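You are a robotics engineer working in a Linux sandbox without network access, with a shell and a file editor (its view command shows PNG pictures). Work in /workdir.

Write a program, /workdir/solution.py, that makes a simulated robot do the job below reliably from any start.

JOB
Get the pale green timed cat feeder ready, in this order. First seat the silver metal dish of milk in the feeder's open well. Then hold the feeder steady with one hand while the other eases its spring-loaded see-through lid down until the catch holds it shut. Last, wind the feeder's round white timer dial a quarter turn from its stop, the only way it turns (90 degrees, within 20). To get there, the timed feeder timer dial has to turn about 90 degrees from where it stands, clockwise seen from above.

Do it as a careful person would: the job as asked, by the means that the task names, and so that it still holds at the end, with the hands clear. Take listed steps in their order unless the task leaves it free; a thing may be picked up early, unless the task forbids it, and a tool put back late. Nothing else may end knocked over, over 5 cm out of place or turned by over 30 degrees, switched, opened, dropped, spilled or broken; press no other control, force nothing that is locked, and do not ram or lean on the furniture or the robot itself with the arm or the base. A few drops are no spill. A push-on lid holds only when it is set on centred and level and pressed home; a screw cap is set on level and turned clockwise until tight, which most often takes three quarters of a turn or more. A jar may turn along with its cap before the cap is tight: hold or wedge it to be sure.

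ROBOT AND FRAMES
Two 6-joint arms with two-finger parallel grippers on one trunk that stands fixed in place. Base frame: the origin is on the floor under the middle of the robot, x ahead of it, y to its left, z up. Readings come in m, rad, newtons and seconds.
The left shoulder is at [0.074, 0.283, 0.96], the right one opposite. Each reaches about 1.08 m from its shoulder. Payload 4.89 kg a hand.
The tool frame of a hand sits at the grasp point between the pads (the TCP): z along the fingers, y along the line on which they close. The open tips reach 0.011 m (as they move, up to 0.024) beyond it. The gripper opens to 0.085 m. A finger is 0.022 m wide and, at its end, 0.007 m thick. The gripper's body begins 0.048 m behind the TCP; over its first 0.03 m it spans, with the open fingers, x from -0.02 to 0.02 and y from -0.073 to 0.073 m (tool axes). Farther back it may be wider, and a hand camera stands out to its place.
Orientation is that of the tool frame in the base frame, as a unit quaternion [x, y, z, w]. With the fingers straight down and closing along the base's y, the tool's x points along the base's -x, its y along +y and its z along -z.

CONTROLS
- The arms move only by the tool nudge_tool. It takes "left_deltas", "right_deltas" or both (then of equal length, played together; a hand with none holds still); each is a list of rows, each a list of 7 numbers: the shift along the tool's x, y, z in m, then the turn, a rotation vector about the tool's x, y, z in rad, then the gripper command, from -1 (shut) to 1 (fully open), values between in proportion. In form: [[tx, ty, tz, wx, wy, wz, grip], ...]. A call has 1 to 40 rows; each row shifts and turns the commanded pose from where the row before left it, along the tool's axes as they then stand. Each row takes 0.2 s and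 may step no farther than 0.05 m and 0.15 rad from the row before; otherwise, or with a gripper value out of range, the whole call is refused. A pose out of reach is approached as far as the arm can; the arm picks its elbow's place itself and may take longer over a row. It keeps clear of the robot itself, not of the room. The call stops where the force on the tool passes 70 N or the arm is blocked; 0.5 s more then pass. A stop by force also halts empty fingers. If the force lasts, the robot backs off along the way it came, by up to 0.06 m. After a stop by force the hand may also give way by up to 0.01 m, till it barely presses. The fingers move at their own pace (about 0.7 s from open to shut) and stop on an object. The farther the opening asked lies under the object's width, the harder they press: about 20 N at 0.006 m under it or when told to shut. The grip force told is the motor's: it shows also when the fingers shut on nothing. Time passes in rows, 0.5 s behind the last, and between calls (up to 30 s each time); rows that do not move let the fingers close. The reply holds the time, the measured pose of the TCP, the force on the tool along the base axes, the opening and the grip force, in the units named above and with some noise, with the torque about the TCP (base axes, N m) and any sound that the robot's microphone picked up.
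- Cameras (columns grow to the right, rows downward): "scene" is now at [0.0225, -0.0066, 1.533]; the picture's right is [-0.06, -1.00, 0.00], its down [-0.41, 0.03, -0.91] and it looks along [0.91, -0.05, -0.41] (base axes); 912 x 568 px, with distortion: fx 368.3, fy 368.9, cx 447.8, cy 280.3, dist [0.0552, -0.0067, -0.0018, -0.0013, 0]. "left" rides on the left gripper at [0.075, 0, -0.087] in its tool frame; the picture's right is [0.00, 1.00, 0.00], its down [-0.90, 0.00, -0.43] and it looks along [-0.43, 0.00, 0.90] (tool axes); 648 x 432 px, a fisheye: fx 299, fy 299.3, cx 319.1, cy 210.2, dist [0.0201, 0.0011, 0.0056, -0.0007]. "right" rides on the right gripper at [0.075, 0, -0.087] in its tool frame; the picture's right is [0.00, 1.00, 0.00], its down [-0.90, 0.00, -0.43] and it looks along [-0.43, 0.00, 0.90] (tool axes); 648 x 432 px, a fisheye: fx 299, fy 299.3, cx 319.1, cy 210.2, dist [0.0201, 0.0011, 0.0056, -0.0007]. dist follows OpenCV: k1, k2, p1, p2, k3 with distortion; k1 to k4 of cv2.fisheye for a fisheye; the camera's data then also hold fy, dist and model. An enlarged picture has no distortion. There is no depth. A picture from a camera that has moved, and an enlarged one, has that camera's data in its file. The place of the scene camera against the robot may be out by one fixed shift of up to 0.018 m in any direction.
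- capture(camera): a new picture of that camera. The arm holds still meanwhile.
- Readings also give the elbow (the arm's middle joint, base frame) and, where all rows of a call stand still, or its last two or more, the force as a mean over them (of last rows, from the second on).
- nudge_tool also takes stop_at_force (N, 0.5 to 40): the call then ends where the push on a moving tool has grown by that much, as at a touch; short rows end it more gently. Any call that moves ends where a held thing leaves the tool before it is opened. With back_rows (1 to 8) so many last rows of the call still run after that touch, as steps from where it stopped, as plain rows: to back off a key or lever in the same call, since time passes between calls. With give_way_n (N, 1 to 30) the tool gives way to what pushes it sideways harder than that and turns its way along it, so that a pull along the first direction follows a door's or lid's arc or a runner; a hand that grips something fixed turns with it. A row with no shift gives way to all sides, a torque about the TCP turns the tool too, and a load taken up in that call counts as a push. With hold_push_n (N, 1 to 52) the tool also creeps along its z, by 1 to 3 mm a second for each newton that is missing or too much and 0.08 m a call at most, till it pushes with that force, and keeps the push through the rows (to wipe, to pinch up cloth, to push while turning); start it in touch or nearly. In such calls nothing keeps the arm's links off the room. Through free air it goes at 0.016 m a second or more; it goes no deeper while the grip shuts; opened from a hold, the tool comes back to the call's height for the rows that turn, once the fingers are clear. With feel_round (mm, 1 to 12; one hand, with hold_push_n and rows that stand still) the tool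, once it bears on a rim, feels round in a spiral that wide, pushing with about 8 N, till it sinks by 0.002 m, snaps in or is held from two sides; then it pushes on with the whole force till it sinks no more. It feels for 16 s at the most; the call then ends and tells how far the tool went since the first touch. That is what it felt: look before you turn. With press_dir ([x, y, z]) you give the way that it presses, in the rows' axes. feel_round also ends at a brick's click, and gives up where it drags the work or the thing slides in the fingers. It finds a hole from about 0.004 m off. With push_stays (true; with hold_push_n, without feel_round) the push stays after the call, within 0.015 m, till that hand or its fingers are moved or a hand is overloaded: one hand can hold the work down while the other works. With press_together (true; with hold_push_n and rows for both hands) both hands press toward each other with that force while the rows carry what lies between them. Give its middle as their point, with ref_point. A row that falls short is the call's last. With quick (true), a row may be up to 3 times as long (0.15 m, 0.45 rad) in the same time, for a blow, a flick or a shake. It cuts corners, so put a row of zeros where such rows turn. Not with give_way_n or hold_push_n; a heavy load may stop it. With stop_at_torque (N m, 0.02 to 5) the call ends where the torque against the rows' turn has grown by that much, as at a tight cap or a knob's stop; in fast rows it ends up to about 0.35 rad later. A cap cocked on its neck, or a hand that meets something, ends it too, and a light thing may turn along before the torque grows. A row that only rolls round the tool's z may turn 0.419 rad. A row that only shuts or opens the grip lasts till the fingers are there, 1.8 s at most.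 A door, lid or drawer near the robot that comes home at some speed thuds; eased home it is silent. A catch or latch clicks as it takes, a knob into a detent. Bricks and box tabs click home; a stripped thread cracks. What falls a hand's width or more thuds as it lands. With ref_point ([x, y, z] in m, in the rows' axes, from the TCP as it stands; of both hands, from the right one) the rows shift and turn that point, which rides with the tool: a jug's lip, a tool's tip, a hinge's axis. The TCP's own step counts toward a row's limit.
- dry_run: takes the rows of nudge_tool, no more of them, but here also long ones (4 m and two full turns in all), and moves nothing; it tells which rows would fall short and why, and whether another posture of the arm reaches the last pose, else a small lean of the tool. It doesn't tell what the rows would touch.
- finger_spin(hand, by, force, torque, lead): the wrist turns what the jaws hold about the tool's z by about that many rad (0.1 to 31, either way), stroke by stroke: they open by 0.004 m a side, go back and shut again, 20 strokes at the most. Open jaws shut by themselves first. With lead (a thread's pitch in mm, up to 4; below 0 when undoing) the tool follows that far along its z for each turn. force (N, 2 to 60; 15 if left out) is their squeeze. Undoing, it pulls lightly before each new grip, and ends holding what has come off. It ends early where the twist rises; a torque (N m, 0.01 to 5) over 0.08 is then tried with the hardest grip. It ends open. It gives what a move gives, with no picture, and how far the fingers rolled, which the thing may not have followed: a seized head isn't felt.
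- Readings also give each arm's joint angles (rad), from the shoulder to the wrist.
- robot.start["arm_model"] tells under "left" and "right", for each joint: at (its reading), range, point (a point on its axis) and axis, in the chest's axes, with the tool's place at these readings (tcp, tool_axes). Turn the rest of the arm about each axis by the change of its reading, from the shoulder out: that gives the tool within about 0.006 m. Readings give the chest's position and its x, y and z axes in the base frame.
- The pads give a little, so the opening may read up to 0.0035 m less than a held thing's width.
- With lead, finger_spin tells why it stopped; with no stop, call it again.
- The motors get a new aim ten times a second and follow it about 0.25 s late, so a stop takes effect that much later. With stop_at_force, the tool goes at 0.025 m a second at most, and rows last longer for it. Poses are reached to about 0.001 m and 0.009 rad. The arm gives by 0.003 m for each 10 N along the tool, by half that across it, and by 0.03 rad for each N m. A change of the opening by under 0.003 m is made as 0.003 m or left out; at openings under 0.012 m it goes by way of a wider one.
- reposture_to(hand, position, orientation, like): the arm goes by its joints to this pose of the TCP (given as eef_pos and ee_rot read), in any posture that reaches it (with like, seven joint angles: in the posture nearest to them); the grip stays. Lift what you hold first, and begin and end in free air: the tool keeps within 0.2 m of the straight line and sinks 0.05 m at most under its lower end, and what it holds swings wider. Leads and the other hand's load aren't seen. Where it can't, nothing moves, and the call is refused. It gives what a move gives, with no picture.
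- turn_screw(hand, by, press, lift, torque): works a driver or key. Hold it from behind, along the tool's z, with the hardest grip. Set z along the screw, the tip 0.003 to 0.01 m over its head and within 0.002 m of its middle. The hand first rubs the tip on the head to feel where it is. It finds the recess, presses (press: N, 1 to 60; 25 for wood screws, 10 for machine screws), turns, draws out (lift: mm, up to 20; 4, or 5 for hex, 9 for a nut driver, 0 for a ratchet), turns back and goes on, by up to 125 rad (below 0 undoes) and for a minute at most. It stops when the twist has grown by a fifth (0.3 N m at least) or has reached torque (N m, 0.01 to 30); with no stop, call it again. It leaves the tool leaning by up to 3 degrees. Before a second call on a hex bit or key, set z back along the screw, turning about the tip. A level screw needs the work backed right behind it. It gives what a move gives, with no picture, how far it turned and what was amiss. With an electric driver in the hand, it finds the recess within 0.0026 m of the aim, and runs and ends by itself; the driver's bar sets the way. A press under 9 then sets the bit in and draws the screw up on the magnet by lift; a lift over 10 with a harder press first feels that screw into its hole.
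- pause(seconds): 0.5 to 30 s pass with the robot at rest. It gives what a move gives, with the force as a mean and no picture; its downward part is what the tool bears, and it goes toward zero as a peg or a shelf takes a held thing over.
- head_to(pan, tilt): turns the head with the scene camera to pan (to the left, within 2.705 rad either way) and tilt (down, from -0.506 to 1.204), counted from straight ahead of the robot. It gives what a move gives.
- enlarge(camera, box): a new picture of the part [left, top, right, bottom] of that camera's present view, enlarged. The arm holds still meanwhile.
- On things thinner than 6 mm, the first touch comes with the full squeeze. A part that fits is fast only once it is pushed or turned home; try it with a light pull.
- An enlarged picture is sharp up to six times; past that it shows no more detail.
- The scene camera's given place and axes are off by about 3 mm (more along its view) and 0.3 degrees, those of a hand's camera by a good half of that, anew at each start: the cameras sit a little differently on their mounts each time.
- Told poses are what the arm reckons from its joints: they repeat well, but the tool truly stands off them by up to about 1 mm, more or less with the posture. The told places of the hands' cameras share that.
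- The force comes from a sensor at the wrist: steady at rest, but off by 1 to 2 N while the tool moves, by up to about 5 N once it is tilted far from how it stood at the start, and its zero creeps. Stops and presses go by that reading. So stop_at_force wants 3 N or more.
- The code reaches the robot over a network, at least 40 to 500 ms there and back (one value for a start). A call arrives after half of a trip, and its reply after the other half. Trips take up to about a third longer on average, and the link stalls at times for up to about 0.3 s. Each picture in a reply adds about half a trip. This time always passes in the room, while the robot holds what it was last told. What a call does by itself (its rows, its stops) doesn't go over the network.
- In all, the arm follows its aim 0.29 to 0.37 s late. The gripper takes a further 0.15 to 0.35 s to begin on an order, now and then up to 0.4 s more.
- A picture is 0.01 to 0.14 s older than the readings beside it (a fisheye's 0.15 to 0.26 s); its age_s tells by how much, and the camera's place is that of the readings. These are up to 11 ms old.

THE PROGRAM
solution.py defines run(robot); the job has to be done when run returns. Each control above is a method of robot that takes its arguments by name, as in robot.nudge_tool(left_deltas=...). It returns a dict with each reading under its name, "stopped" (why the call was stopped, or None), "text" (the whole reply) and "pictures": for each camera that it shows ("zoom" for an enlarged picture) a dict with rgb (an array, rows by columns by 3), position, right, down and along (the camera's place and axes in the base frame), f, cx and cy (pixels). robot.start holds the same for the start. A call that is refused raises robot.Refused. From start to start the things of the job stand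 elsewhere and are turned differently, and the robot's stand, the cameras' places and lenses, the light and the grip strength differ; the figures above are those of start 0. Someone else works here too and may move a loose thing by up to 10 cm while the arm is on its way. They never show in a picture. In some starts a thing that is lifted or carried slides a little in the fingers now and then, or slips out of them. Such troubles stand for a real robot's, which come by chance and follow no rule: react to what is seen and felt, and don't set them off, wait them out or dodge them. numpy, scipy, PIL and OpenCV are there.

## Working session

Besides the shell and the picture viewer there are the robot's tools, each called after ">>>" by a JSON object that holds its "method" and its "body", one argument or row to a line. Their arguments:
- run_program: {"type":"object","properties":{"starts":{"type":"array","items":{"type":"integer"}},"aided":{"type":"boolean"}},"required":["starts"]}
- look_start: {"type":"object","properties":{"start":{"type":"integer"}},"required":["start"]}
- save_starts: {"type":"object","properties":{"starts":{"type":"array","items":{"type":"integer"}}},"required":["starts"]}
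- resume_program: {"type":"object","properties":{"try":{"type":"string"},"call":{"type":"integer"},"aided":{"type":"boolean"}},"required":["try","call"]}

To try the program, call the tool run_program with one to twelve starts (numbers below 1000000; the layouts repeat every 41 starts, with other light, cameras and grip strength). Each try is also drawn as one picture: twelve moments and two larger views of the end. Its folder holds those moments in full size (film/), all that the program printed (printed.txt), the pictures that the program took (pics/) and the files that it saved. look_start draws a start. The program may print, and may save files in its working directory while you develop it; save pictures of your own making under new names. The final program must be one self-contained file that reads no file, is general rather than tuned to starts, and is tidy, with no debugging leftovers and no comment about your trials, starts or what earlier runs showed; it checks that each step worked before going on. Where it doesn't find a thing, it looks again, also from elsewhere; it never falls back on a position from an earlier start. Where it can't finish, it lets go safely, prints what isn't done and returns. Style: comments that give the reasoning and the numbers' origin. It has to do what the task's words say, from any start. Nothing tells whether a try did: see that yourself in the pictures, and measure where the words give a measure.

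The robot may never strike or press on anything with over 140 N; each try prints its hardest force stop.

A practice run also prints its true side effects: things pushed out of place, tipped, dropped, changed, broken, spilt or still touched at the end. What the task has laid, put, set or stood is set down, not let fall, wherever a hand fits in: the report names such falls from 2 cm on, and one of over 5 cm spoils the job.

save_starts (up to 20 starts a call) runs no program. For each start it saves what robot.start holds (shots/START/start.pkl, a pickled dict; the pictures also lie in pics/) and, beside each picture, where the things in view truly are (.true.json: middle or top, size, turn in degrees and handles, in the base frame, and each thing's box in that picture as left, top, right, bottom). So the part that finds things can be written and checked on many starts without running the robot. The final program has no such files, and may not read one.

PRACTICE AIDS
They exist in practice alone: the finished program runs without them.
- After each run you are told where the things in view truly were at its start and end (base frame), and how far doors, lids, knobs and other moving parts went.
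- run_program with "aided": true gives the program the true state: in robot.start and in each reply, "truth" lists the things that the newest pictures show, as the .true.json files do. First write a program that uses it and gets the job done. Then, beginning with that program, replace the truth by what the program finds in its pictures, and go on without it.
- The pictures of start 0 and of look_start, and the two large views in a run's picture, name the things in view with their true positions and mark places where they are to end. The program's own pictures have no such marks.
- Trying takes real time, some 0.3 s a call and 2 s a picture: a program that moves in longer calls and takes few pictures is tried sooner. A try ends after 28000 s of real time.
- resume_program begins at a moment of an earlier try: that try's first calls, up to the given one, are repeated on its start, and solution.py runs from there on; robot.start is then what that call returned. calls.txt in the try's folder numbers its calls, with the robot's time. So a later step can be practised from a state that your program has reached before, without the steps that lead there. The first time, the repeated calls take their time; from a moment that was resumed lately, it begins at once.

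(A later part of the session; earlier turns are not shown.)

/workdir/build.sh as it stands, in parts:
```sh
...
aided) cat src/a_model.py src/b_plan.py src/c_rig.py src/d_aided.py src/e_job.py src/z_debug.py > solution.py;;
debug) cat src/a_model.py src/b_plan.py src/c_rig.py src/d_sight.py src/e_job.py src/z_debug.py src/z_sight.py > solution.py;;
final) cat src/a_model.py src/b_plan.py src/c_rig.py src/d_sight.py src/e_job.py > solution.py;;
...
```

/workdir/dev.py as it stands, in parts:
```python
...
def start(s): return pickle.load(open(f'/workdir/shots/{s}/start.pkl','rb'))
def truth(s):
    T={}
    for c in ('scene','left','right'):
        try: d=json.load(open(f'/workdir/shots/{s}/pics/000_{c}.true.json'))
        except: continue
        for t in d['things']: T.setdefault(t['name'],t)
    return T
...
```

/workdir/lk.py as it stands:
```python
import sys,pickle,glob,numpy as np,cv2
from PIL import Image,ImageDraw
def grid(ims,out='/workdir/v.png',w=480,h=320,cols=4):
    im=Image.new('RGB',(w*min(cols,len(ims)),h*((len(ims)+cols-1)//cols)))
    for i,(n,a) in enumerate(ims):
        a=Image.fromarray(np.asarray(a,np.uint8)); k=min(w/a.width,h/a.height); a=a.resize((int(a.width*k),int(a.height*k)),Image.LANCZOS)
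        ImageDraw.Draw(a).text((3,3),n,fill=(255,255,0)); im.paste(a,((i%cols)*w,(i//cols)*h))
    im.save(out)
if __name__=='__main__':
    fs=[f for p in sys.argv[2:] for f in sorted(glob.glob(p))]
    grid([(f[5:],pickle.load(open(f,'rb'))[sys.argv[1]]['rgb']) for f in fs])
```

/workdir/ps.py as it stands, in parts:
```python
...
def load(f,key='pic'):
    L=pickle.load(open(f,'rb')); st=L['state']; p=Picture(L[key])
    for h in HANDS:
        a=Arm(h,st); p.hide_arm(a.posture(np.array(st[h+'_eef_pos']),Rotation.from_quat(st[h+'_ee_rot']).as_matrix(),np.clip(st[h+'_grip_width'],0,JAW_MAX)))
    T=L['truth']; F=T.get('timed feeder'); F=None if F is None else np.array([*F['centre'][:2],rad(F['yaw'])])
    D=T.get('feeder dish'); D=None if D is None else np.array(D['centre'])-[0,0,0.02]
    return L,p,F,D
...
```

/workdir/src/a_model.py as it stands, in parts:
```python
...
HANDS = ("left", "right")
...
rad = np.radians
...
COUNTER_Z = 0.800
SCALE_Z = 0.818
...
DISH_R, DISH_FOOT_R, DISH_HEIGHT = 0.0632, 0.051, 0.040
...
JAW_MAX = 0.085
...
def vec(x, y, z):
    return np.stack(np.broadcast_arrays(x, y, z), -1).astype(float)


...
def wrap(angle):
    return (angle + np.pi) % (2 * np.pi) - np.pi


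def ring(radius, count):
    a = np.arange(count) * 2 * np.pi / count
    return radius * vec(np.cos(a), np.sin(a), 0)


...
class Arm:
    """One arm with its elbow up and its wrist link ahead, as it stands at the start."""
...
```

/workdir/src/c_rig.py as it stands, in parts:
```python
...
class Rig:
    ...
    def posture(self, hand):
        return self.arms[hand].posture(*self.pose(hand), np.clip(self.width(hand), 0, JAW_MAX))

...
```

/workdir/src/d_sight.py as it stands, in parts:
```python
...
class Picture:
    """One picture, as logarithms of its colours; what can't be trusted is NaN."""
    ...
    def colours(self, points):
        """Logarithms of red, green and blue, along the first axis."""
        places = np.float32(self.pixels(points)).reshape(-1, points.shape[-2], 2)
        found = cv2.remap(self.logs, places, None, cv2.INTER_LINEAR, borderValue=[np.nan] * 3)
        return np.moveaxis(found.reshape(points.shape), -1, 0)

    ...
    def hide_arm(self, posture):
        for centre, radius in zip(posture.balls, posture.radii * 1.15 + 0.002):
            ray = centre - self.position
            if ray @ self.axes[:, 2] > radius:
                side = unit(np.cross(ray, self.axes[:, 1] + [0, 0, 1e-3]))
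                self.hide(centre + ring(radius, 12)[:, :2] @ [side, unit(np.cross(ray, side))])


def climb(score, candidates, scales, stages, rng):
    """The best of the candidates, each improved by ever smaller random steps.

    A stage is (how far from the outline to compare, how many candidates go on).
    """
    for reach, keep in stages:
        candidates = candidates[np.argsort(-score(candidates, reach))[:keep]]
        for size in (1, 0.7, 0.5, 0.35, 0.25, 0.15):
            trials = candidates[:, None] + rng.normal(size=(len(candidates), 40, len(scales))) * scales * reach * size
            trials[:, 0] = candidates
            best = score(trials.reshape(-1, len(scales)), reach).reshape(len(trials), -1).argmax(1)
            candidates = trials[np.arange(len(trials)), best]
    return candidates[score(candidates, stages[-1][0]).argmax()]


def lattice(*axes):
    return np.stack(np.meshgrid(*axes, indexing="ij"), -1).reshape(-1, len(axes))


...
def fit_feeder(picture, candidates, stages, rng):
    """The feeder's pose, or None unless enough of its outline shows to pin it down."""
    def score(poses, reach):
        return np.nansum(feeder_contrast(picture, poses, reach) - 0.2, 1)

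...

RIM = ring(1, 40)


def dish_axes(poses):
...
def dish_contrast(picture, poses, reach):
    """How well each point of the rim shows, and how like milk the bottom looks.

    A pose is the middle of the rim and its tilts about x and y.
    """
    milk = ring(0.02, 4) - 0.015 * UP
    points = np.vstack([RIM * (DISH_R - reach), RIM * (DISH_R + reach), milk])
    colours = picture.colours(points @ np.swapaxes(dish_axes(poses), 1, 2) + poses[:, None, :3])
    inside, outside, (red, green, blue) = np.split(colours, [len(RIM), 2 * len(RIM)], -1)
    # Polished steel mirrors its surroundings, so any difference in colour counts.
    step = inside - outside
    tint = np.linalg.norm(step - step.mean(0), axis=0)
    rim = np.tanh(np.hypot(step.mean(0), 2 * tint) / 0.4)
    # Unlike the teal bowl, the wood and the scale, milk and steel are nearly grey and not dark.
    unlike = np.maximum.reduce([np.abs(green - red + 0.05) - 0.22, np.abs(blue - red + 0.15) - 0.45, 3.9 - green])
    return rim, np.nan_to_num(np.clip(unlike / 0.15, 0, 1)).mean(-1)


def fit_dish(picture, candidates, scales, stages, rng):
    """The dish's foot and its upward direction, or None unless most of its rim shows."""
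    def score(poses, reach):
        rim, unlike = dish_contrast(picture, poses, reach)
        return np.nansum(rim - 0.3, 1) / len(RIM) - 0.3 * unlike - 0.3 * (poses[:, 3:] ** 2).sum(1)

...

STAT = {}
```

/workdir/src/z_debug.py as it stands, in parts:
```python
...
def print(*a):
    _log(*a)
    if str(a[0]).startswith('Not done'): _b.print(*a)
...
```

View /workdir/v.png

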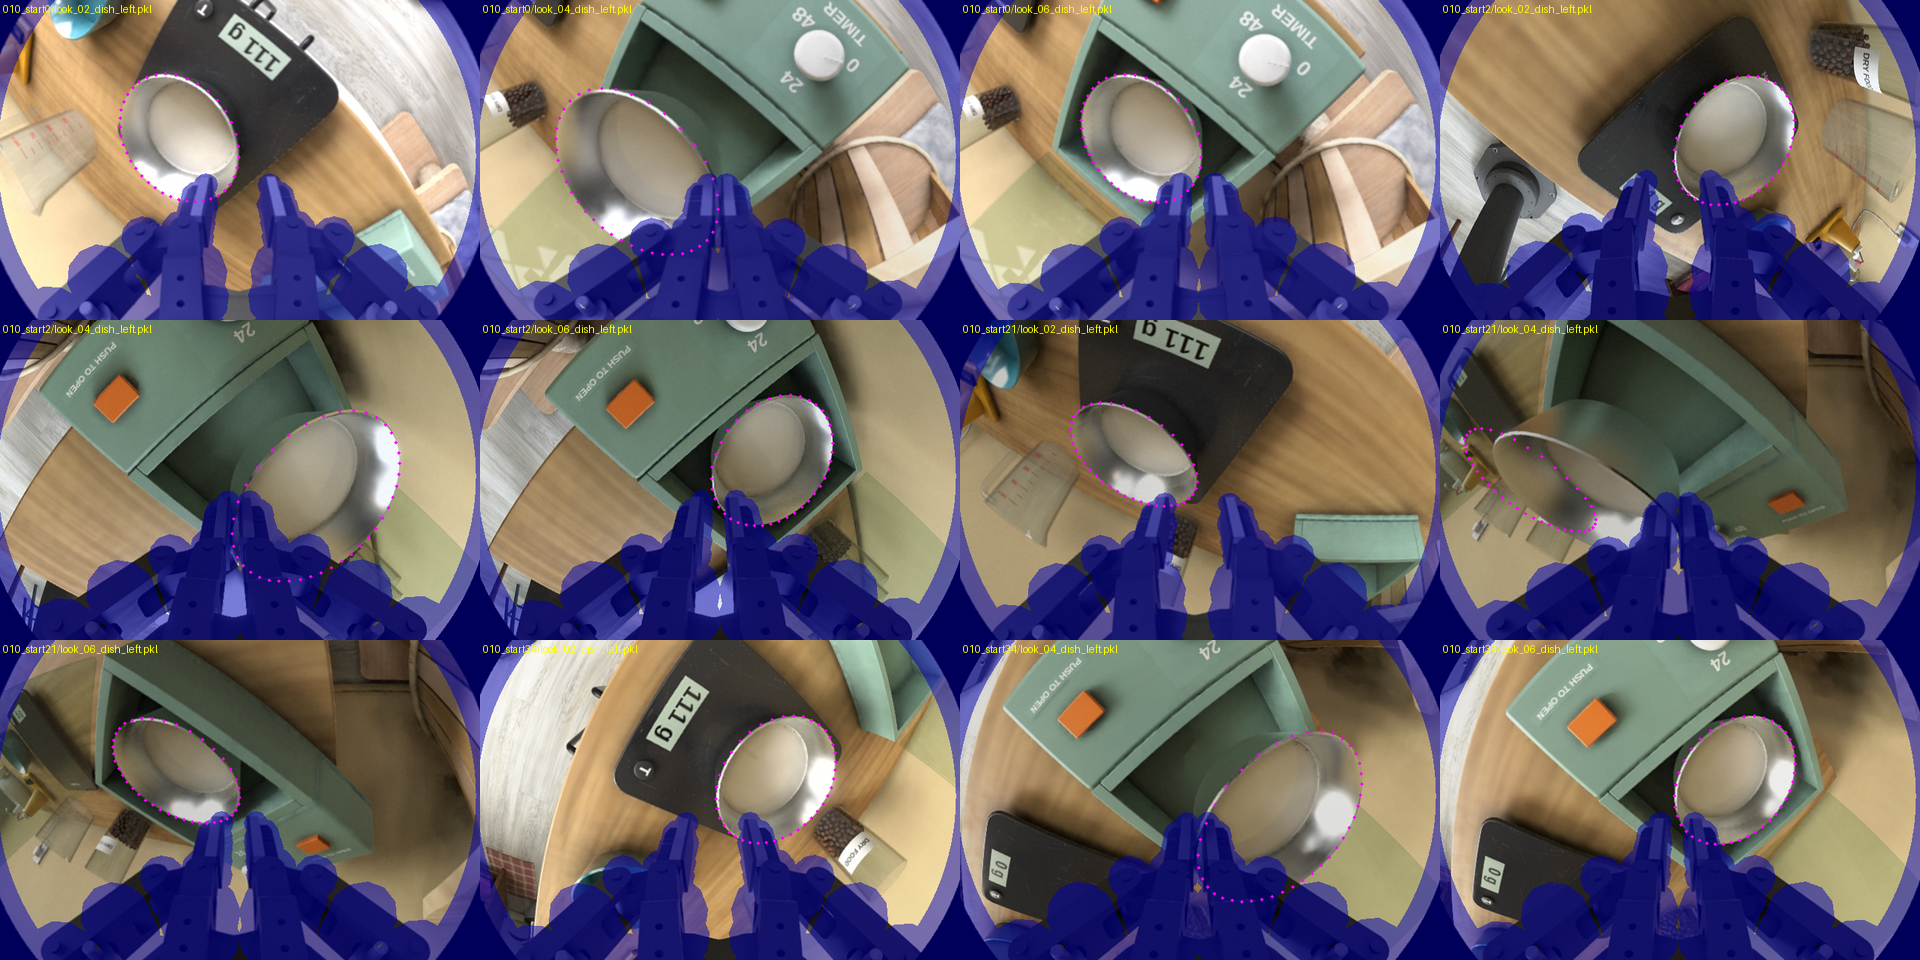

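```bash
cd /workdir && export OMP_NUM_THREADS=1; python3 - <<'E'
s=open('src/d_sight.py').read()
s=s.replace('''        candidates = candidates[np.argsort(-score(candidates, reach))[:keep]]
''','''        scores = np.concatenate([score(part, reach) for part in np.array_split(candidates, len(candidates) // 2000 + 1)])
        candidates = candidates[np.argsort(-scores)[:keep]]
''')
s=s.replace("RIM = ring(1, 40)\n","RIM = ring(1, 40)\nRIM_R = DISH_R + 0.0007     # to the outside of the rolled edge\n")
s=s.replace("RIM * (DISH_R - reach), RIM * (DISH_R + reach)","RIM * (RIM_R - reach), RIM * (RIM_R + reach)")
s=s.replace('''

STAT = {}
''','''

def step_at(places, values, width):
    """Where the values rise most, and by how much."""
    rise = np.nan_to_num(np.convolve(values, np.r_[np.ones(width), -np.ones(width)] / width, "valid"))
    i = rise.argmax()
    return places[i + width - 1:i + width + 1].mean(), rise[i]


def find_corner(picture, feeder):
    """The counter's front left corner, or None; the robot stands square to the counter."""
    # The wooden top ends over white doors, 25 mm under its surface.
    xs = np.arange(0.45, 0.9, 0.003)
    red, _, blue = picture.colours(vec(xs[:, None], feeder[1] - np.arange(0.1, 0.45, 0.01), COUNTER_Z - 0.025))
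    front, rise = step_at(xs, np.median(red - blue, 1), 6)
    # The doors, 20 mm farther back, end against the darker room.
    ys = feeder[1] + np.arange(-0.2, 0.4, 0.003)
    blue = picture.colours(vec(front + 0.02, ys[:, None], np.arange(0.62, 0.73, 0.01)))[2]
    left, fall = step_at(ys, -np.median(blue, 1), 8)
    STAT.update(rise=rise, fall=fall)
    return np.array([front, left]) if min(rise, fall) > 0.2 else None


def span(middle, half, step):
    count = int(np.ceil(half / step))
    return middle + step * np.arange(-count, count + 1)


FEEDER_STAGES = ((0.02, 16), (0.008, 5), (0.003, 2), (0.0012, 1))
DISH_STAGES = ((0.005, 12), (0.0025, 4), (0.001, 2))
MOVED_BY = 0.12       # someone may move a thing by 0.1


def survey(picture, rng):
    """The feeder's pose and the dish's foot from anywhere on the counter that the arms reach."""
    feeder = fit_feeder(picture, lattice(span(0.88, 0.25, 0.025), span(0, 0.45, 0.025), span(0, 3, 0.21)),
                        FEEDER_STAGES, rng)
    # From afar the dish's size tells little of its height, so it is taken to stand level on the scale.
    dish = fit_dish(picture, lattice(span(0.88, 0.25, 0.006), span(0, 0.45, 0.006), [SCALE_Z + DISH_HEIGHT], [0], [0]),
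                    [0.6, 0.6, 0, 0, 0], DISH_STAGES[:2], rng)
    return feeder, dish and dish[0]


STAT = {}
''')
open('src/d_sight.py','w').write(s)
E
cat > ps2.py <<'E'
from ps import *
import dev
rng=np.random.default_rng(0)
items=[]
for a in sys.argv[1:]:
    if a.isdigit():
        st=dev.start(a); T=dev.truth(a); p=Picture(st['pictures']['scene']); w=p
        for h in HANDS: p.hide_arm(Arm(h,st).posture(np.array(st[h+'_eef_pos']),Rotation.from_quat(st[h+'_ee_rot']).as_matrix(),JAW_MAX))
        F=np.array([*T['timed feeder']['centre'][:2],rad(T['timed feeder']['yaw'])]); D=np.array(T['feeder dish']['centre'])-[0,0,.02]
    else:
        L,p,F,D=load(a,'zoom'); w=load(a)[1]
    t=time.time()
    f,d=survey(p,rng); S=dict(STAT); c=find_corner(w,F)
    e=None if f is None else np.r_[(f-F)[:2]*1000,np.degrees(wrap(f[2]-F[2]))]
    print(a[-38:-22] or a,e,None if d is None else (d-D)[:2]*1000,'firm %.1f dish share %.2f mean %.2f'%(S['firm'],S['share'],S['mean']),None if c is None or f is None else np.round((c-(f-F)[:2])*1000),'%.2f %.2f %.1fs'%(STAT['rise'],STAT['fall'],time.time()-t))
E
(python3 ps2.py runs/010*/look_00* $(seq 0 15) > o1.txt & python3 ps2.py $(seq 16 39) > o2.txt; wait); cat o1.txt o2.txt
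```

```text
ns/010_start0/lo [-16.5 -19.4  -0.6] [-16.8 -17.6] firm 12.3 dish share 1.00 mean 0.97 [732. 306.] 0.45 1.40 1.2s
ns/010_start2/lo [-5.3 12.5 -0.4] [-8.   9.7] firm 6.1 dish share 1.00 mean 0.98 [679. 306.] 0.48 1.45 1.2s
s/010_start21/lo [-9.  -6.7  0.8] [-6.6 -5.8] firm 9.5 dish share 1.00 mean 0.96 [734. 203.] 0.45 1.31 1.0s
s/010_start34/lo [-13.7  11.7  -0.1] [-13.6  12.3] firm 12.6 dish share 1.00 mean 0.97 [732. 306.] 0.49 1.45 1.3s
ns/010_start6/lo [ 17.9 -14.9  -0.6] [ 19.  -16.6] firm 6.3 dish share 1.00 mean 0.97 [680. 203.] 0.49 1.36 1.2s
ns/010_start8/lo [-9.8 -4.7  0.3] [-10.6  -5. ] firm 8.3 dish share 1.00 mean 0.97 [731. 204.] 0.44 1.32 1.1s
0 [-16.1 -17.7  -0.8] [-16.8 -16.2] firm 13.3 dish share 0.91 mean 0.87 [732. 304.] 0.47 1.48 1.6s
1 [-2.  12.3  0. ] [ 1.6 10.3] firm 11.4 dish share 1.00 mean 0.93 [730. 303.] 0.48 1.36 1.4s
2 [-7.7 12.8 -1.3] [-8.4 10.5] firm 4.8 dish share 1.00 mean 0.95 [678. 306.] 0.50 1.46 1.6s
3 [ 12.6 -17.3  -0.1] [ 14.  -18.5] firm 14.3 dish share 1.00 mean 0.94 [631. 254.] 0.48 1.52 1.4s
4 [ 5.  13.8 -0.2] [ 5.4 13.1] firm 13.1 dish share 1.00 mean 0.94 [680. 252.] 0.48 1.41 1.7s
5 [-3.2 -2.3 -0.5] [-6.6 -0.5] firm 12.9 dish share 1.00 mean 0.95 [677. 253.] 0.48 1.42 1.7s
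6 [ 19.4 -13.9  -0.6] [ 19.9 -16.2] firm 7.0 dish share 0.97 mean 0.90 [678. 202.] 0.49 1.33 1.6s
7 [13.9  2.3 -0.3] [13.5 -0.9] firm 6.3 dish share 1.00 mean 0.97 [630. 301.] 0.49 1.42 1.5s
8 [-8.5 -5.6  0.7] [-8.9 -4.5] firm 7.9 dish share 1.00 mean 0.90 [730. 205.] 0.44 1.29 1.5s
9 [-15.6   3.9   0.7] [-14.1   5.7] firm 6.5 dish share 0.97 mean 0.91 [731. 255.] 0.49 1.37 1.5s
10 [-5.9  0.3  0.1] [-6.3 -0.1] firm 7.0 dish share 1.00 mean 0.94 [730. 254.] 0.49 1.40 1.5s
11 [13.7  6.1  1.1] [16.6  6.5] firm 7.4 dish share 1.00 mean 0.95 [681. 256.] 0.50 1.43 1.3s
12 [20.3 -0.8  1. ] [21.  -4.1] firm 8.4 dish share 1.00 mean 0.90 [677. 256.] 0.43 1.35 1.4s
13 [-13.    1.2  -0.1] [-14.    1.1] firm 5.0 dish share 1.00 mean 0.88 [680. 201.] 0.47 1.45 1.3s
14 [-5.4 16.2 -0.3] [-3.7 16.5] firm 14.2 dish share 1.00 mean 0.93 [631. 255.] 0.45 1.62 1.2s
15 None [ 19.2 -14.3] firm 6.7 dish share 1.00 mean 0.93 None 0.46 1.33 1.5s
16 [17.8  8.4  1.4] [19.1  7.1] firm 6.2 dish share 1.00 mean 0.89 [680. 305.] 0.44 1.52 1.7s
17 [14.1 -7.4  0.1] [13.9 -5.8] firm 13.0 dish share 1.00 mean 0.91 [680. 305.] 0.46 1.42 1.7s
18 [ 0.6 -8.4  0.4] [ 2.3 -5.4] firm 8.3 dish share 1.00 mean 0.88 [682. 203.] 0.48 1.30 1.6s
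19 [ 10.2 -16.3   1. ] [ 10.4 -14.2] firm 7.3 dish share 1.00 mean 0.94 [627. 259.] 0.49 1.53 1.5s
20 [-0.1 -2.3 -0.3] [-1. -2.] firm 9.6 dish share 1.00 mean 0.91 [680. 206.] 0.44 1.29 1.7s
21 [-9.  -6.1  0.7] [-7.3 -4.1] firm 7.1 dish share 1.00 mean 0.87 [734. 206.] 0.44 1.33 1.5s
22 [  0.5 -16.4   0.1] [  2.8 -18.6] firm 8.8 dish share 1.00 mean 0.91 [730. 257.] 0.46 1.28 1.5s
23 [  2.4 -11.1  -0.3] [  1.6 -10.7] firm 14.5 dish share 1.00 mean 0.96 [629. 256.] 0.51 1.64 1.6s
24 [-13.1   7.5   0.8] [-10.6   6.2] firm 7.3 dish share 1.00 mean 0.91 [732. 302.] 0.47 1.44 1.7s
25 [-10.8   2.4   0.1] [-10.    2.8] firm 6.9 dish share 1.00 mean 0.92 [681. 256.] 0.48 1.39 1.6s
26 [18.5 -4.9 -1.6] [19.1 -9. ] firm 8.4 dish share 1.00 mean 0.92 [730. 251.] 0.46 1.27 1.6s
27 [ 7.6 15.1  0.2] [ 4.9 14.8] firm 6.0 dish share 1.00 mean 0.92 [678. 302.] 0.45 1.56 1.5s
28 [-1.4  8.5 -1.1] [-0.7  8.3] firm 11.9 dish share 1.00 mean 0.90 [630. 206.] 0.44 1.43 1.5s
29 [-10.3  -6.3   0.6] [-8. -4.] firm 8.4 dish share 1.00 mean 0.95 [633. 253.] 0.48 1.63 1.6s
30 [ 0.5 -6.6 -0.7] [  4.9 -10.2] firm 9.8 dish share 1.00 mean 0.96 [682. 302.] 0.48 1.40 1.3s
31 [12.1  1.1 -0.2] [9.9 2.6] firm 8.7 dish share 1.00 mean 0.94 [679. 256.] 0.48 1.36 1.5s
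32 [-2.9 14.4 -1.1] [ 2.5 11.2] firm 9.0 dish share 1.00 mean 0.88 [733. 250.] 0.46 1.34 1.5s
33 [-15.3   5.7  -0.4] [-12.7   4.3] firm 10.1 dish share 1.00 mean 0.89 [683. 202.] 0.45 1.32 1.4s
34 [-12.9  12.   -0.3] [-11.7  13.2] firm 12.4 dish share 1.00 mean 0.94 [731. 306.] 0.49 1.50 1.5s
35 [  2.7 -15.2   0.9] [  2.2 -16. ] firm 8.1 dish share 1.00 mean 0.94 [677. 307.] 0.48 1.48 1.4s
36 [12.5  6.5  0.5] [10.6  6. ] firm 7.1 dish share 1.00 mean 0.91 [628. 257.] 0.44 1.52 1.3s
37 [ 10.2 -14.5  -0.6] [ 12.2 -19. ] firm 5.7 dish share 1.00 mean 0.94 [678. 253.] 0.47 1.33 1.4s
38 [ 6.9 -7.7  0.4] [ 8.9 -7.2] firm 9.1 dish share 1.00 mean 0.87 [682. 204.] 0.45 1.33 1.4s
39 [11.7 -2.7  1.2] [12.5 -1.6] firm 7.3 dish share 1.00 mean 0.96 [680. 203.] 0.49 1.36 1.5s
```

```bash
cd /workdir && cat build.sh && wc -l src/* && cat src/a_model.py
```

```text
#!/bin/bash
# build.sh aided|debug|final
cd /workdir
case $1 in
aided) cat src/a_model.py src/b_plan.py src/c_rig.py src/d_aided.py src/e_job.py src/z_debug.py > solution.py;;
debug) cat src/a_model.py src/b_plan.py src/c_rig.py src/d_sight.py src/e_job.py src/z_debug.py src/z_sight.py > solution.py;;
final) cat src/a_model.py src/b_plan.py src/c_rig.py src/d_sight.py src/e_job.py > solution.py;;
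esac
python3 -c "import ast;ast.parse(open('solution.py').read())" && wc -l solution.py
  311 src/a_model.py
  349 src/b_plan.py
   85 src/c_rig.py
   51 src/d_aided.py
  209 src/d_sight.py
  343 src/e_job.py
   27 src/z_debug.py
 1375 total
"""Get the timed cat feeder ready: seat the dish, shut the lid, wind the dial.

The feeder stands at any turn near the end of the arms' reach, so no fixed
choice of hand or tool direction serves. The program finds the things in its
pictures, searches for hand poses that a model of the arms can reach without
touching anything, and checks each step by touch, sound or sight.
Lengths are in m and angles in rad.
"""
from collections import namedtuple
from functools import partial

import cv2
import numpy as np
from scipy.spatial.transform import Rotation, Slerp

UP = np.array([0.0, 0.0, 1.0])
HANDS = ("left", "right")
OTHER = {"left": "right", "right": "left"}
rad = np.radians

# Sizes of the things, measured in enlarged pictures. The feeder's frame lies
# under its middle at floor height: x to the right and y to the hinge, as seen
# from its controls.
COUNTER_Z = 0.800
SCALE_Z = 0.818
DECK_Z = 0.861                                   # top of the feeder's body
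BODY_X, BODY_FRONT, BODY_BACK = 0.083, -0.123, 0.118
WELL = np.array([0.0, 0.040, 0.811])             # middle of the well's floor
WELL_X, WELL_Y = 0.075, 0.070                    # half of its inner size
KEY = np.array([0.050, -0.080, 0.866])           # top of the orange catch key
KEY_X, KEY_Y = 0.012, 0.009
DIAL = np.array([-0.035, -0.083, 0.8755])        # middle of the knob's head
DIAL_R, DIAL_TOP = 0.014, 0.879
HINGE = np.array([0.0, 0.121, 0.865])
LID_LENGTH, LID_HALF_THICK, LID_TAB = 0.158, 0.0025, 0.012
LID_OPEN = rad(105)
DISH_R, DISH_FOOT_R, DISH_HEIGHT = 0.0632, 0.051, 0.040
DISH_WALL = rad(17.5)                            # outward lean of its wall

JAW_MAX = 0.085
DISH_JAW = 0.030       # open round the dish's wall: 13 mm to spare on each side
RELEASE_JAW = 0.013    # all that the well's corner leaves room for
DIAL_JAW = 0.046       # 9 mm to spare on each side of the knob
DISH_BITE = 0.023      # deeper, and the finger's knuckle lands on the feeder


class GiveUp(Exception):
    """The job can't be carried on."""


# ------------------------------------------------------------------ geometry

def vec(x, y, z):
    return np.stack(np.broadcast_arrays(x, y, z), -1).astype(float)


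def unit(v):
    return v / (np.linalg.norm(v, axis=-1, keepdims=True) + 1e-12)


def dot(a, b):
    return (a * b).sum(-1)


def turn(axis, angle):
    """Rotation matrices about the x, y or z axis (0, 1, 2), for any array of angles."""
    angle = np.asarray(angle, float)
    i, j = (axis + 1) % 3, (axis + 2) % 3
    m = np.zeros(angle.shape + (3, 3))
    m[..., axis, axis] = 1
    m[..., i, i] = m[..., j, j] = np.cos(angle)
    m[..., j, i] = np.sin(angle)
    m[..., i, j] = -np.sin(angle)
    return m


def pointing(bearing, tilt, roll=0.0):
    """A tool tilted from straight down toward a bearing; with no roll its camera trails."""
    return turn(2, bearing) @ turn(1, np.pi - np.asarray(tilt)) @ turn(2, roll)


def wrap(angle):
    return (angle + np.pi) % (2 * np.pi) - np.pi


def ring(radius, count):
    a = np.arange(count) * 2 * np.pi / count
    return radius * vec(np.cos(a), np.sin(a), 0)


def placed(feeder, points):
    """Feeder-frame points in the base frame, for a feeder pose (x, y, turn)."""
    return np.asarray(points) @ turn(2, feeder[2]).T + [feeder[0], feeder[1], 0]


def local(feeder, points):
    """The reverse of placed."""
    return (np.asarray(points) - [feeder[0], feeder[1], 0]) @ turn(2, feeder[2])


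# A box whose edges along its own z are rounded; fully rounded it is a cylinder.
Solid = namedtuple("Solid", "centre axes half rounding")


def box(low, high, feeder=(0, 0, 0), rounding=0.0):
    low, high = np.array(low, float), np.array(high, float)
    return Solid(placed(feeder, (low + high) / 2), turn(2, feeder[2]), (high - low) / 2, rounding)


def post(centre, radius, top, feeder=(0, 0, 0)):
    x, y = centre[:2]
    return box((x - radius, y - radius, 0), (x + radius, y + radius, top), feeder, radius)


def distance(points, solids):
    """Signed distance from each point to the nearest of the solids."""
    flat = np.ascontiguousarray(points.reshape(-1, 3).T, np.float32)
    nearest = np.full(flat.shape[1], 9, np.float32)
    for s in solids:
        axes = s.axes.T.astype(np.float32)
        reach = np.float32(s.half - [s.rounding, s.rounding, 0])[:, None]
        x, y, z = np.abs(axes @ flat - np.float32(s.centre @ s.axes)[:, None]) - reach
        side = corner_distance(x, y) - np.float32(s.rounding)
        np.minimum(nearest, corner_distance(side, z), out=nearest)
    return nearest.reshape(points.shape[:-1])


def corner_distance(a, b):
    outside = np.sqrt(np.maximum(a, 0) ** 2 + np.maximum(b, 0) ** 2)
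    return outside + np.minimum(np.maximum(a, b), 0)


def room_solids(corner):
    """What stands round the work, from the front left corner of the counter."""
    at = (corner[0], corner[1], 0)
    return [box((0.45, -2, 0), (1, 2, 2), at),               # wall
            box((0.28, -2, 1.31), (1, -0.2, 2), at),         # shelf and its brackets
            box((0.03, 0.135, 0), (1, 1, 0.89), at),         # cat tree
            post((0.265, 0.355), 0.2, 1.0, at),              # basket on it
            post((0.387, -0.36), 0.04, 0.94, at),            # kibble jar
            post((0.33, -0.59), 0.065, 0.945, at),           # jug
            box((0, -1.5, 0), (1, 0, COUNTER_Z), at)]


def on_counter(corner, points):
    """How far the points lie inside the counter's front and left edges."""
    return np.minimum(points[..., 0] - corner[0], corner[1] - points[..., 1])


def body_solid(feeder):
    return box((-BODY_X, BODY_FRONT, 0), (BODY_X, BODY_BACK, DECK_Z), feeder)


def wall_solids(feeder):
    """The feeder's body with its well left hollow."""
    front, back = WELL[1] - WELL_Y, WELL[1] + WELL_Y
    return [box((-BODY_X, BODY_FRONT, 0), (BODY_X, front, DECK_Z), feeder),
            box((-BODY_X, back, 0), (BODY_X, BODY_BACK, DECK_Z), feeder),
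            box((-BODY_X, front, 0), (-WELL_X, back, DECK_Z), feeder),
            box((WELL_X, front, 0), (BODY_X, back, DECK_Z), feeder)]


def key_solid(feeder):
    return box(KEY - [KEY_X, KEY_Y, 0.01], KEY + [KEY_X, KEY_Y, 0], feeder)


def dial_solid(feeder):
    return post(DIAL, DIAL_R, DIAL_TOP, feeder)


def lid_point(across, radius, angle):
    """A point in the lid's plane, in the feeder's frame."""
    return HINGE + vec(across, -radius * np.cos(angle), radius * np.sin(angle))


def lid_solid(feeder, angle):
    return Solid(placed(feeder, lid_point(LID_TAB / 2, LID_LENGTH / 2, angle)),
                 turn(2, feeder[2]) @ turn(0, -angle),
                 np.array([BODY_X + LID_TAB / 2, LID_LENGTH / 2, LID_HALF_THICK]), 0.0)


def lid_sweep(feeder):
    """The cylinder in which the lid swings."""
    return Solid(placed(feeder, HINGE + [LID_TAB / 2, 0, 0]), turn(2, feeder[2]) @ turn(1, np.pi / 2),
                 np.array([LID_LENGTH, LID_LENGTH, BODY_X + LID_TAB / 2]), LID_LENGTH)


def feeder_solids(feeder, lid_angle):
    return [body_solid(feeder), key_solid(feeder), dial_solid(feeder), lid_solid(feeder, lid_angle)]


# ---------------------------------------------------------------- the robot

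def tip_reach(jaw):
    """How far the fingertips stand beyond the TCP; they swing on links of 57 mm."""
    return np.sqrt(0.0572 ** 2 - (jaw / 2 - 0.0052) ** 2) - 0.033


# Which of the balls that stand for an arm are its fingers, and its camera.
TIPS, FINGERS, BEHIND_FINGERS, CAMERA = slice(0, 8), slice(0, 16), slice(16, None), 36


def hand_balls(jaw):
    """Balls (x, y, z, radius) that fill the gripper, in its tool frame."""
    h, tip = jaw / 2, tip_reach(jaw)
    elbow_y, elbow_z = 0.057 + h / 4, -0.067 - 0.3 * h
    fourfold = [(0.007, h + 0.0035, tip - 0.004, 0.004),          # pad
                (0.0045, h + 0.0065, tip - 0.0135, 0.0065),
                (0.0045, h + 0.0065, tip - 0.024, 0.0065),
                (0.0045, h + 0.0065, tip - 0.034, 0.0065),
                (0.009, h + 0.008, tip - 0.045, 0.007),           # knuckles
                (0.008, h + 0.0255, tip - 0.049, 0.0065),
                (0.009, h / 2 + 0.011, -0.042, 0.011),            # links
                (0.007, (h + 0.0255 + elbow_y) / 2, (tip - 0.049 + elbow_z) / 2, 0.01),
                (0.007, elbow_y, elbow_z, 0.01)]
    balls = [(i * x, j * y, z, r) for x, y, z, r in fourfold for i in (1, -1) for j in (1, -1)]
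    balls += [(0.083, 0, -0.104, 0.023), (-0.043, 0, -0.104, 0.022),   # camera, box opposite
              (0, 0.022, -0.076, 0.022), (0, -0.022, -0.076, 0.022)]   # palm
    balls += [(0, 0, z, 0.04) for z in (-0.125, -0.16, -0.2, -0.24, -0.275)]
    return np.array(balls)


# joints: heading, shoulder, elbow, pitch of the wrist link, wrist bend, roll.
# spare: what is left of the reach. balls, radii: the arm's bulk.
Posture = namedtuple("Posture", "joints spare balls radii")


class Arm:
    """One arm with its elbow up and its wrist link ahead, as it stands at the start."""

    # Link lengths and sideways offsets, as robot.start["arm_model"] gives them.
    UPPER, FORE, LINK, HAND = 0.425, 0.392, 0.100, 0.242
    UPPER_IN, FORE_IN, WRIST_IN = 0.138, 0.007, 0.134
    ROLL_LIMIT = 3.054

    def __init__(self, hand, start):
        self.side = 1 if hand == "left" else -1
        self.base = np.add(start["chest position"], start["arm_model"][hand]["point"][0])

    def bearing(self, point):
        return np.arctan2(point[1] - self.base[1], point[0] - self.base[0])

    def solve(self, position, axes):
        """Joints and spare reach for arrays of tool poses."""
        z = axes[..., 2]
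        wrist = position - self.HAND * z - self.base
        out = np.maximum(np.hypot(wrist[..., 0], wrist[..., 1]), self.WRIST_IN)
        heading = np.arctan2(wrist[..., 1], wrist[..., 0]) + self.side * np.arcsin(self.WRIST_IN / out)
        ahead, left = vec(np.cos(heading), np.sin(heading), 0), vec(-np.sin(heading), np.cos(heading), 0)
        link = unit(np.cross(z, left))
        end = wrist - self.LINK * link
        far, high = dot(end, ahead), end[..., 2]
        span = np.hypot(far, high)
        a, b = self.UPPER, self.FORE
        elbow = np.arccos(np.clip((span ** 2 - a * a - b * b) / (2 * a * b), -1, 1))
        shoulder = np.arctan2(far, high) - np.arctan2(b * np.sin(elbow), a + b * np.cos(elbow))
        pitch = np.arctan2(-link[..., 2], dot(link, ahead))
        bend = np.arccos(np.clip(dot(z, left), -1, 1))
        roll = np.arctan2(dot(axes[..., 1], link), -dot(axes[..., 0], link))
        return np.stack([heading, shoulder, elbow, pitch, bend, roll], -1), a + b - span

    def links(self, joints):
        heading, shoulder, elbow, pitch = np.moveaxis(joints, -1, 0)[:4]
        ahead, left = vec(np.cos(heading), np.sin(heading), 0), vec(-np.sin(heading), np.cos(heading), 0)

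        def from_upright(angle):
            return ahead * np.sin(angle)[..., None] + UP * np.cos(angle)[..., None]

        return left, from_upright(shoulder), from_upright(shoulder + elbow), from_upright(pitch + np.pi / 2)

    def pose(self, joints):
        """The tool's position and axes for arrays of joints."""
        left, upper, fore, link = self.links(joints)
        bend, roll = joints[..., 4, None], joints[..., 5, None]
        z = np.sin(bend) * np.cross(left, link) + np.cos(bend) * left
        x = -link * np.cos(roll) - np.cross(z, link) * np.sin(roll)
        position = (self.base + self.UPPER * upper + self.FORE * fore - self.side * self.WRIST_IN * left
                    + self.LINK * link + self.HAND * z)
        return position, np.stack([x, np.cross(z, x), z], -1)

    def posture(self, position, axes, jaw):
        joints, spare = self.solve(position, axes)
        left, upper, fore, link = self.links(joints)
        inward = -self.side * left
        hand = hand_balls(jaw)
        # Rows: how far along the upper arm, forearm, inward and wrist link; then the radius.
        limbs = np.array(
            [(u, 0, self.UPPER_IN, 0, 0.055) for u in (0.25, 0.34, self.UPPER)]
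            + [(self.UPPER, 0, i, 0, 0.058) for i in (0.02, 0.08)]
            + [(self.UPPER, f, self.FORE_IN, 0, 0.042) for f in np.linspace(0.09, self.FORE, 7)]
            + [(self.UPPER, self.FORE, i, 0, 0.042) for i in (-0.012, 0.05, 0.095)]
            + [(self.UPPER, self.FORE, self.WRIST_IN, k, 0.042) for k in (-0.02, 0.02, 0.06)])
        balls = np.concatenate([position[..., None, :] + hand[:, :3] @ np.swapaxes(axes, -1, -2),
                                self.base + limbs[:, :4] @ np.stack([upper, fore, inward, link], -2)], -2)
        return Posture(joints, spare, balls, np.r_[hand[:, 3], limbs[:, 4]])


def gaps(posture, solids):
    """The clearance of each of an arm's balls."""
    return distance(posture.balls, solids) - posture.radii


def gap_between(one, other):
    """The least clearance between two arms."""
    a, b = np.float32(one.balls), np.float32(other.balls)
    square = a @ np.swapaxes(-2 * b, -1, -2)
    square += dot(a, a)[..., :, None]
    square += dot(b, b)[..., None, :]
    apart = np.sqrt(np.maximum(square, 0, out=square), out=square)
    apart -= np.float32(one.radii[:, None] + other.radii)
    return apart.min((-1, -2))
```

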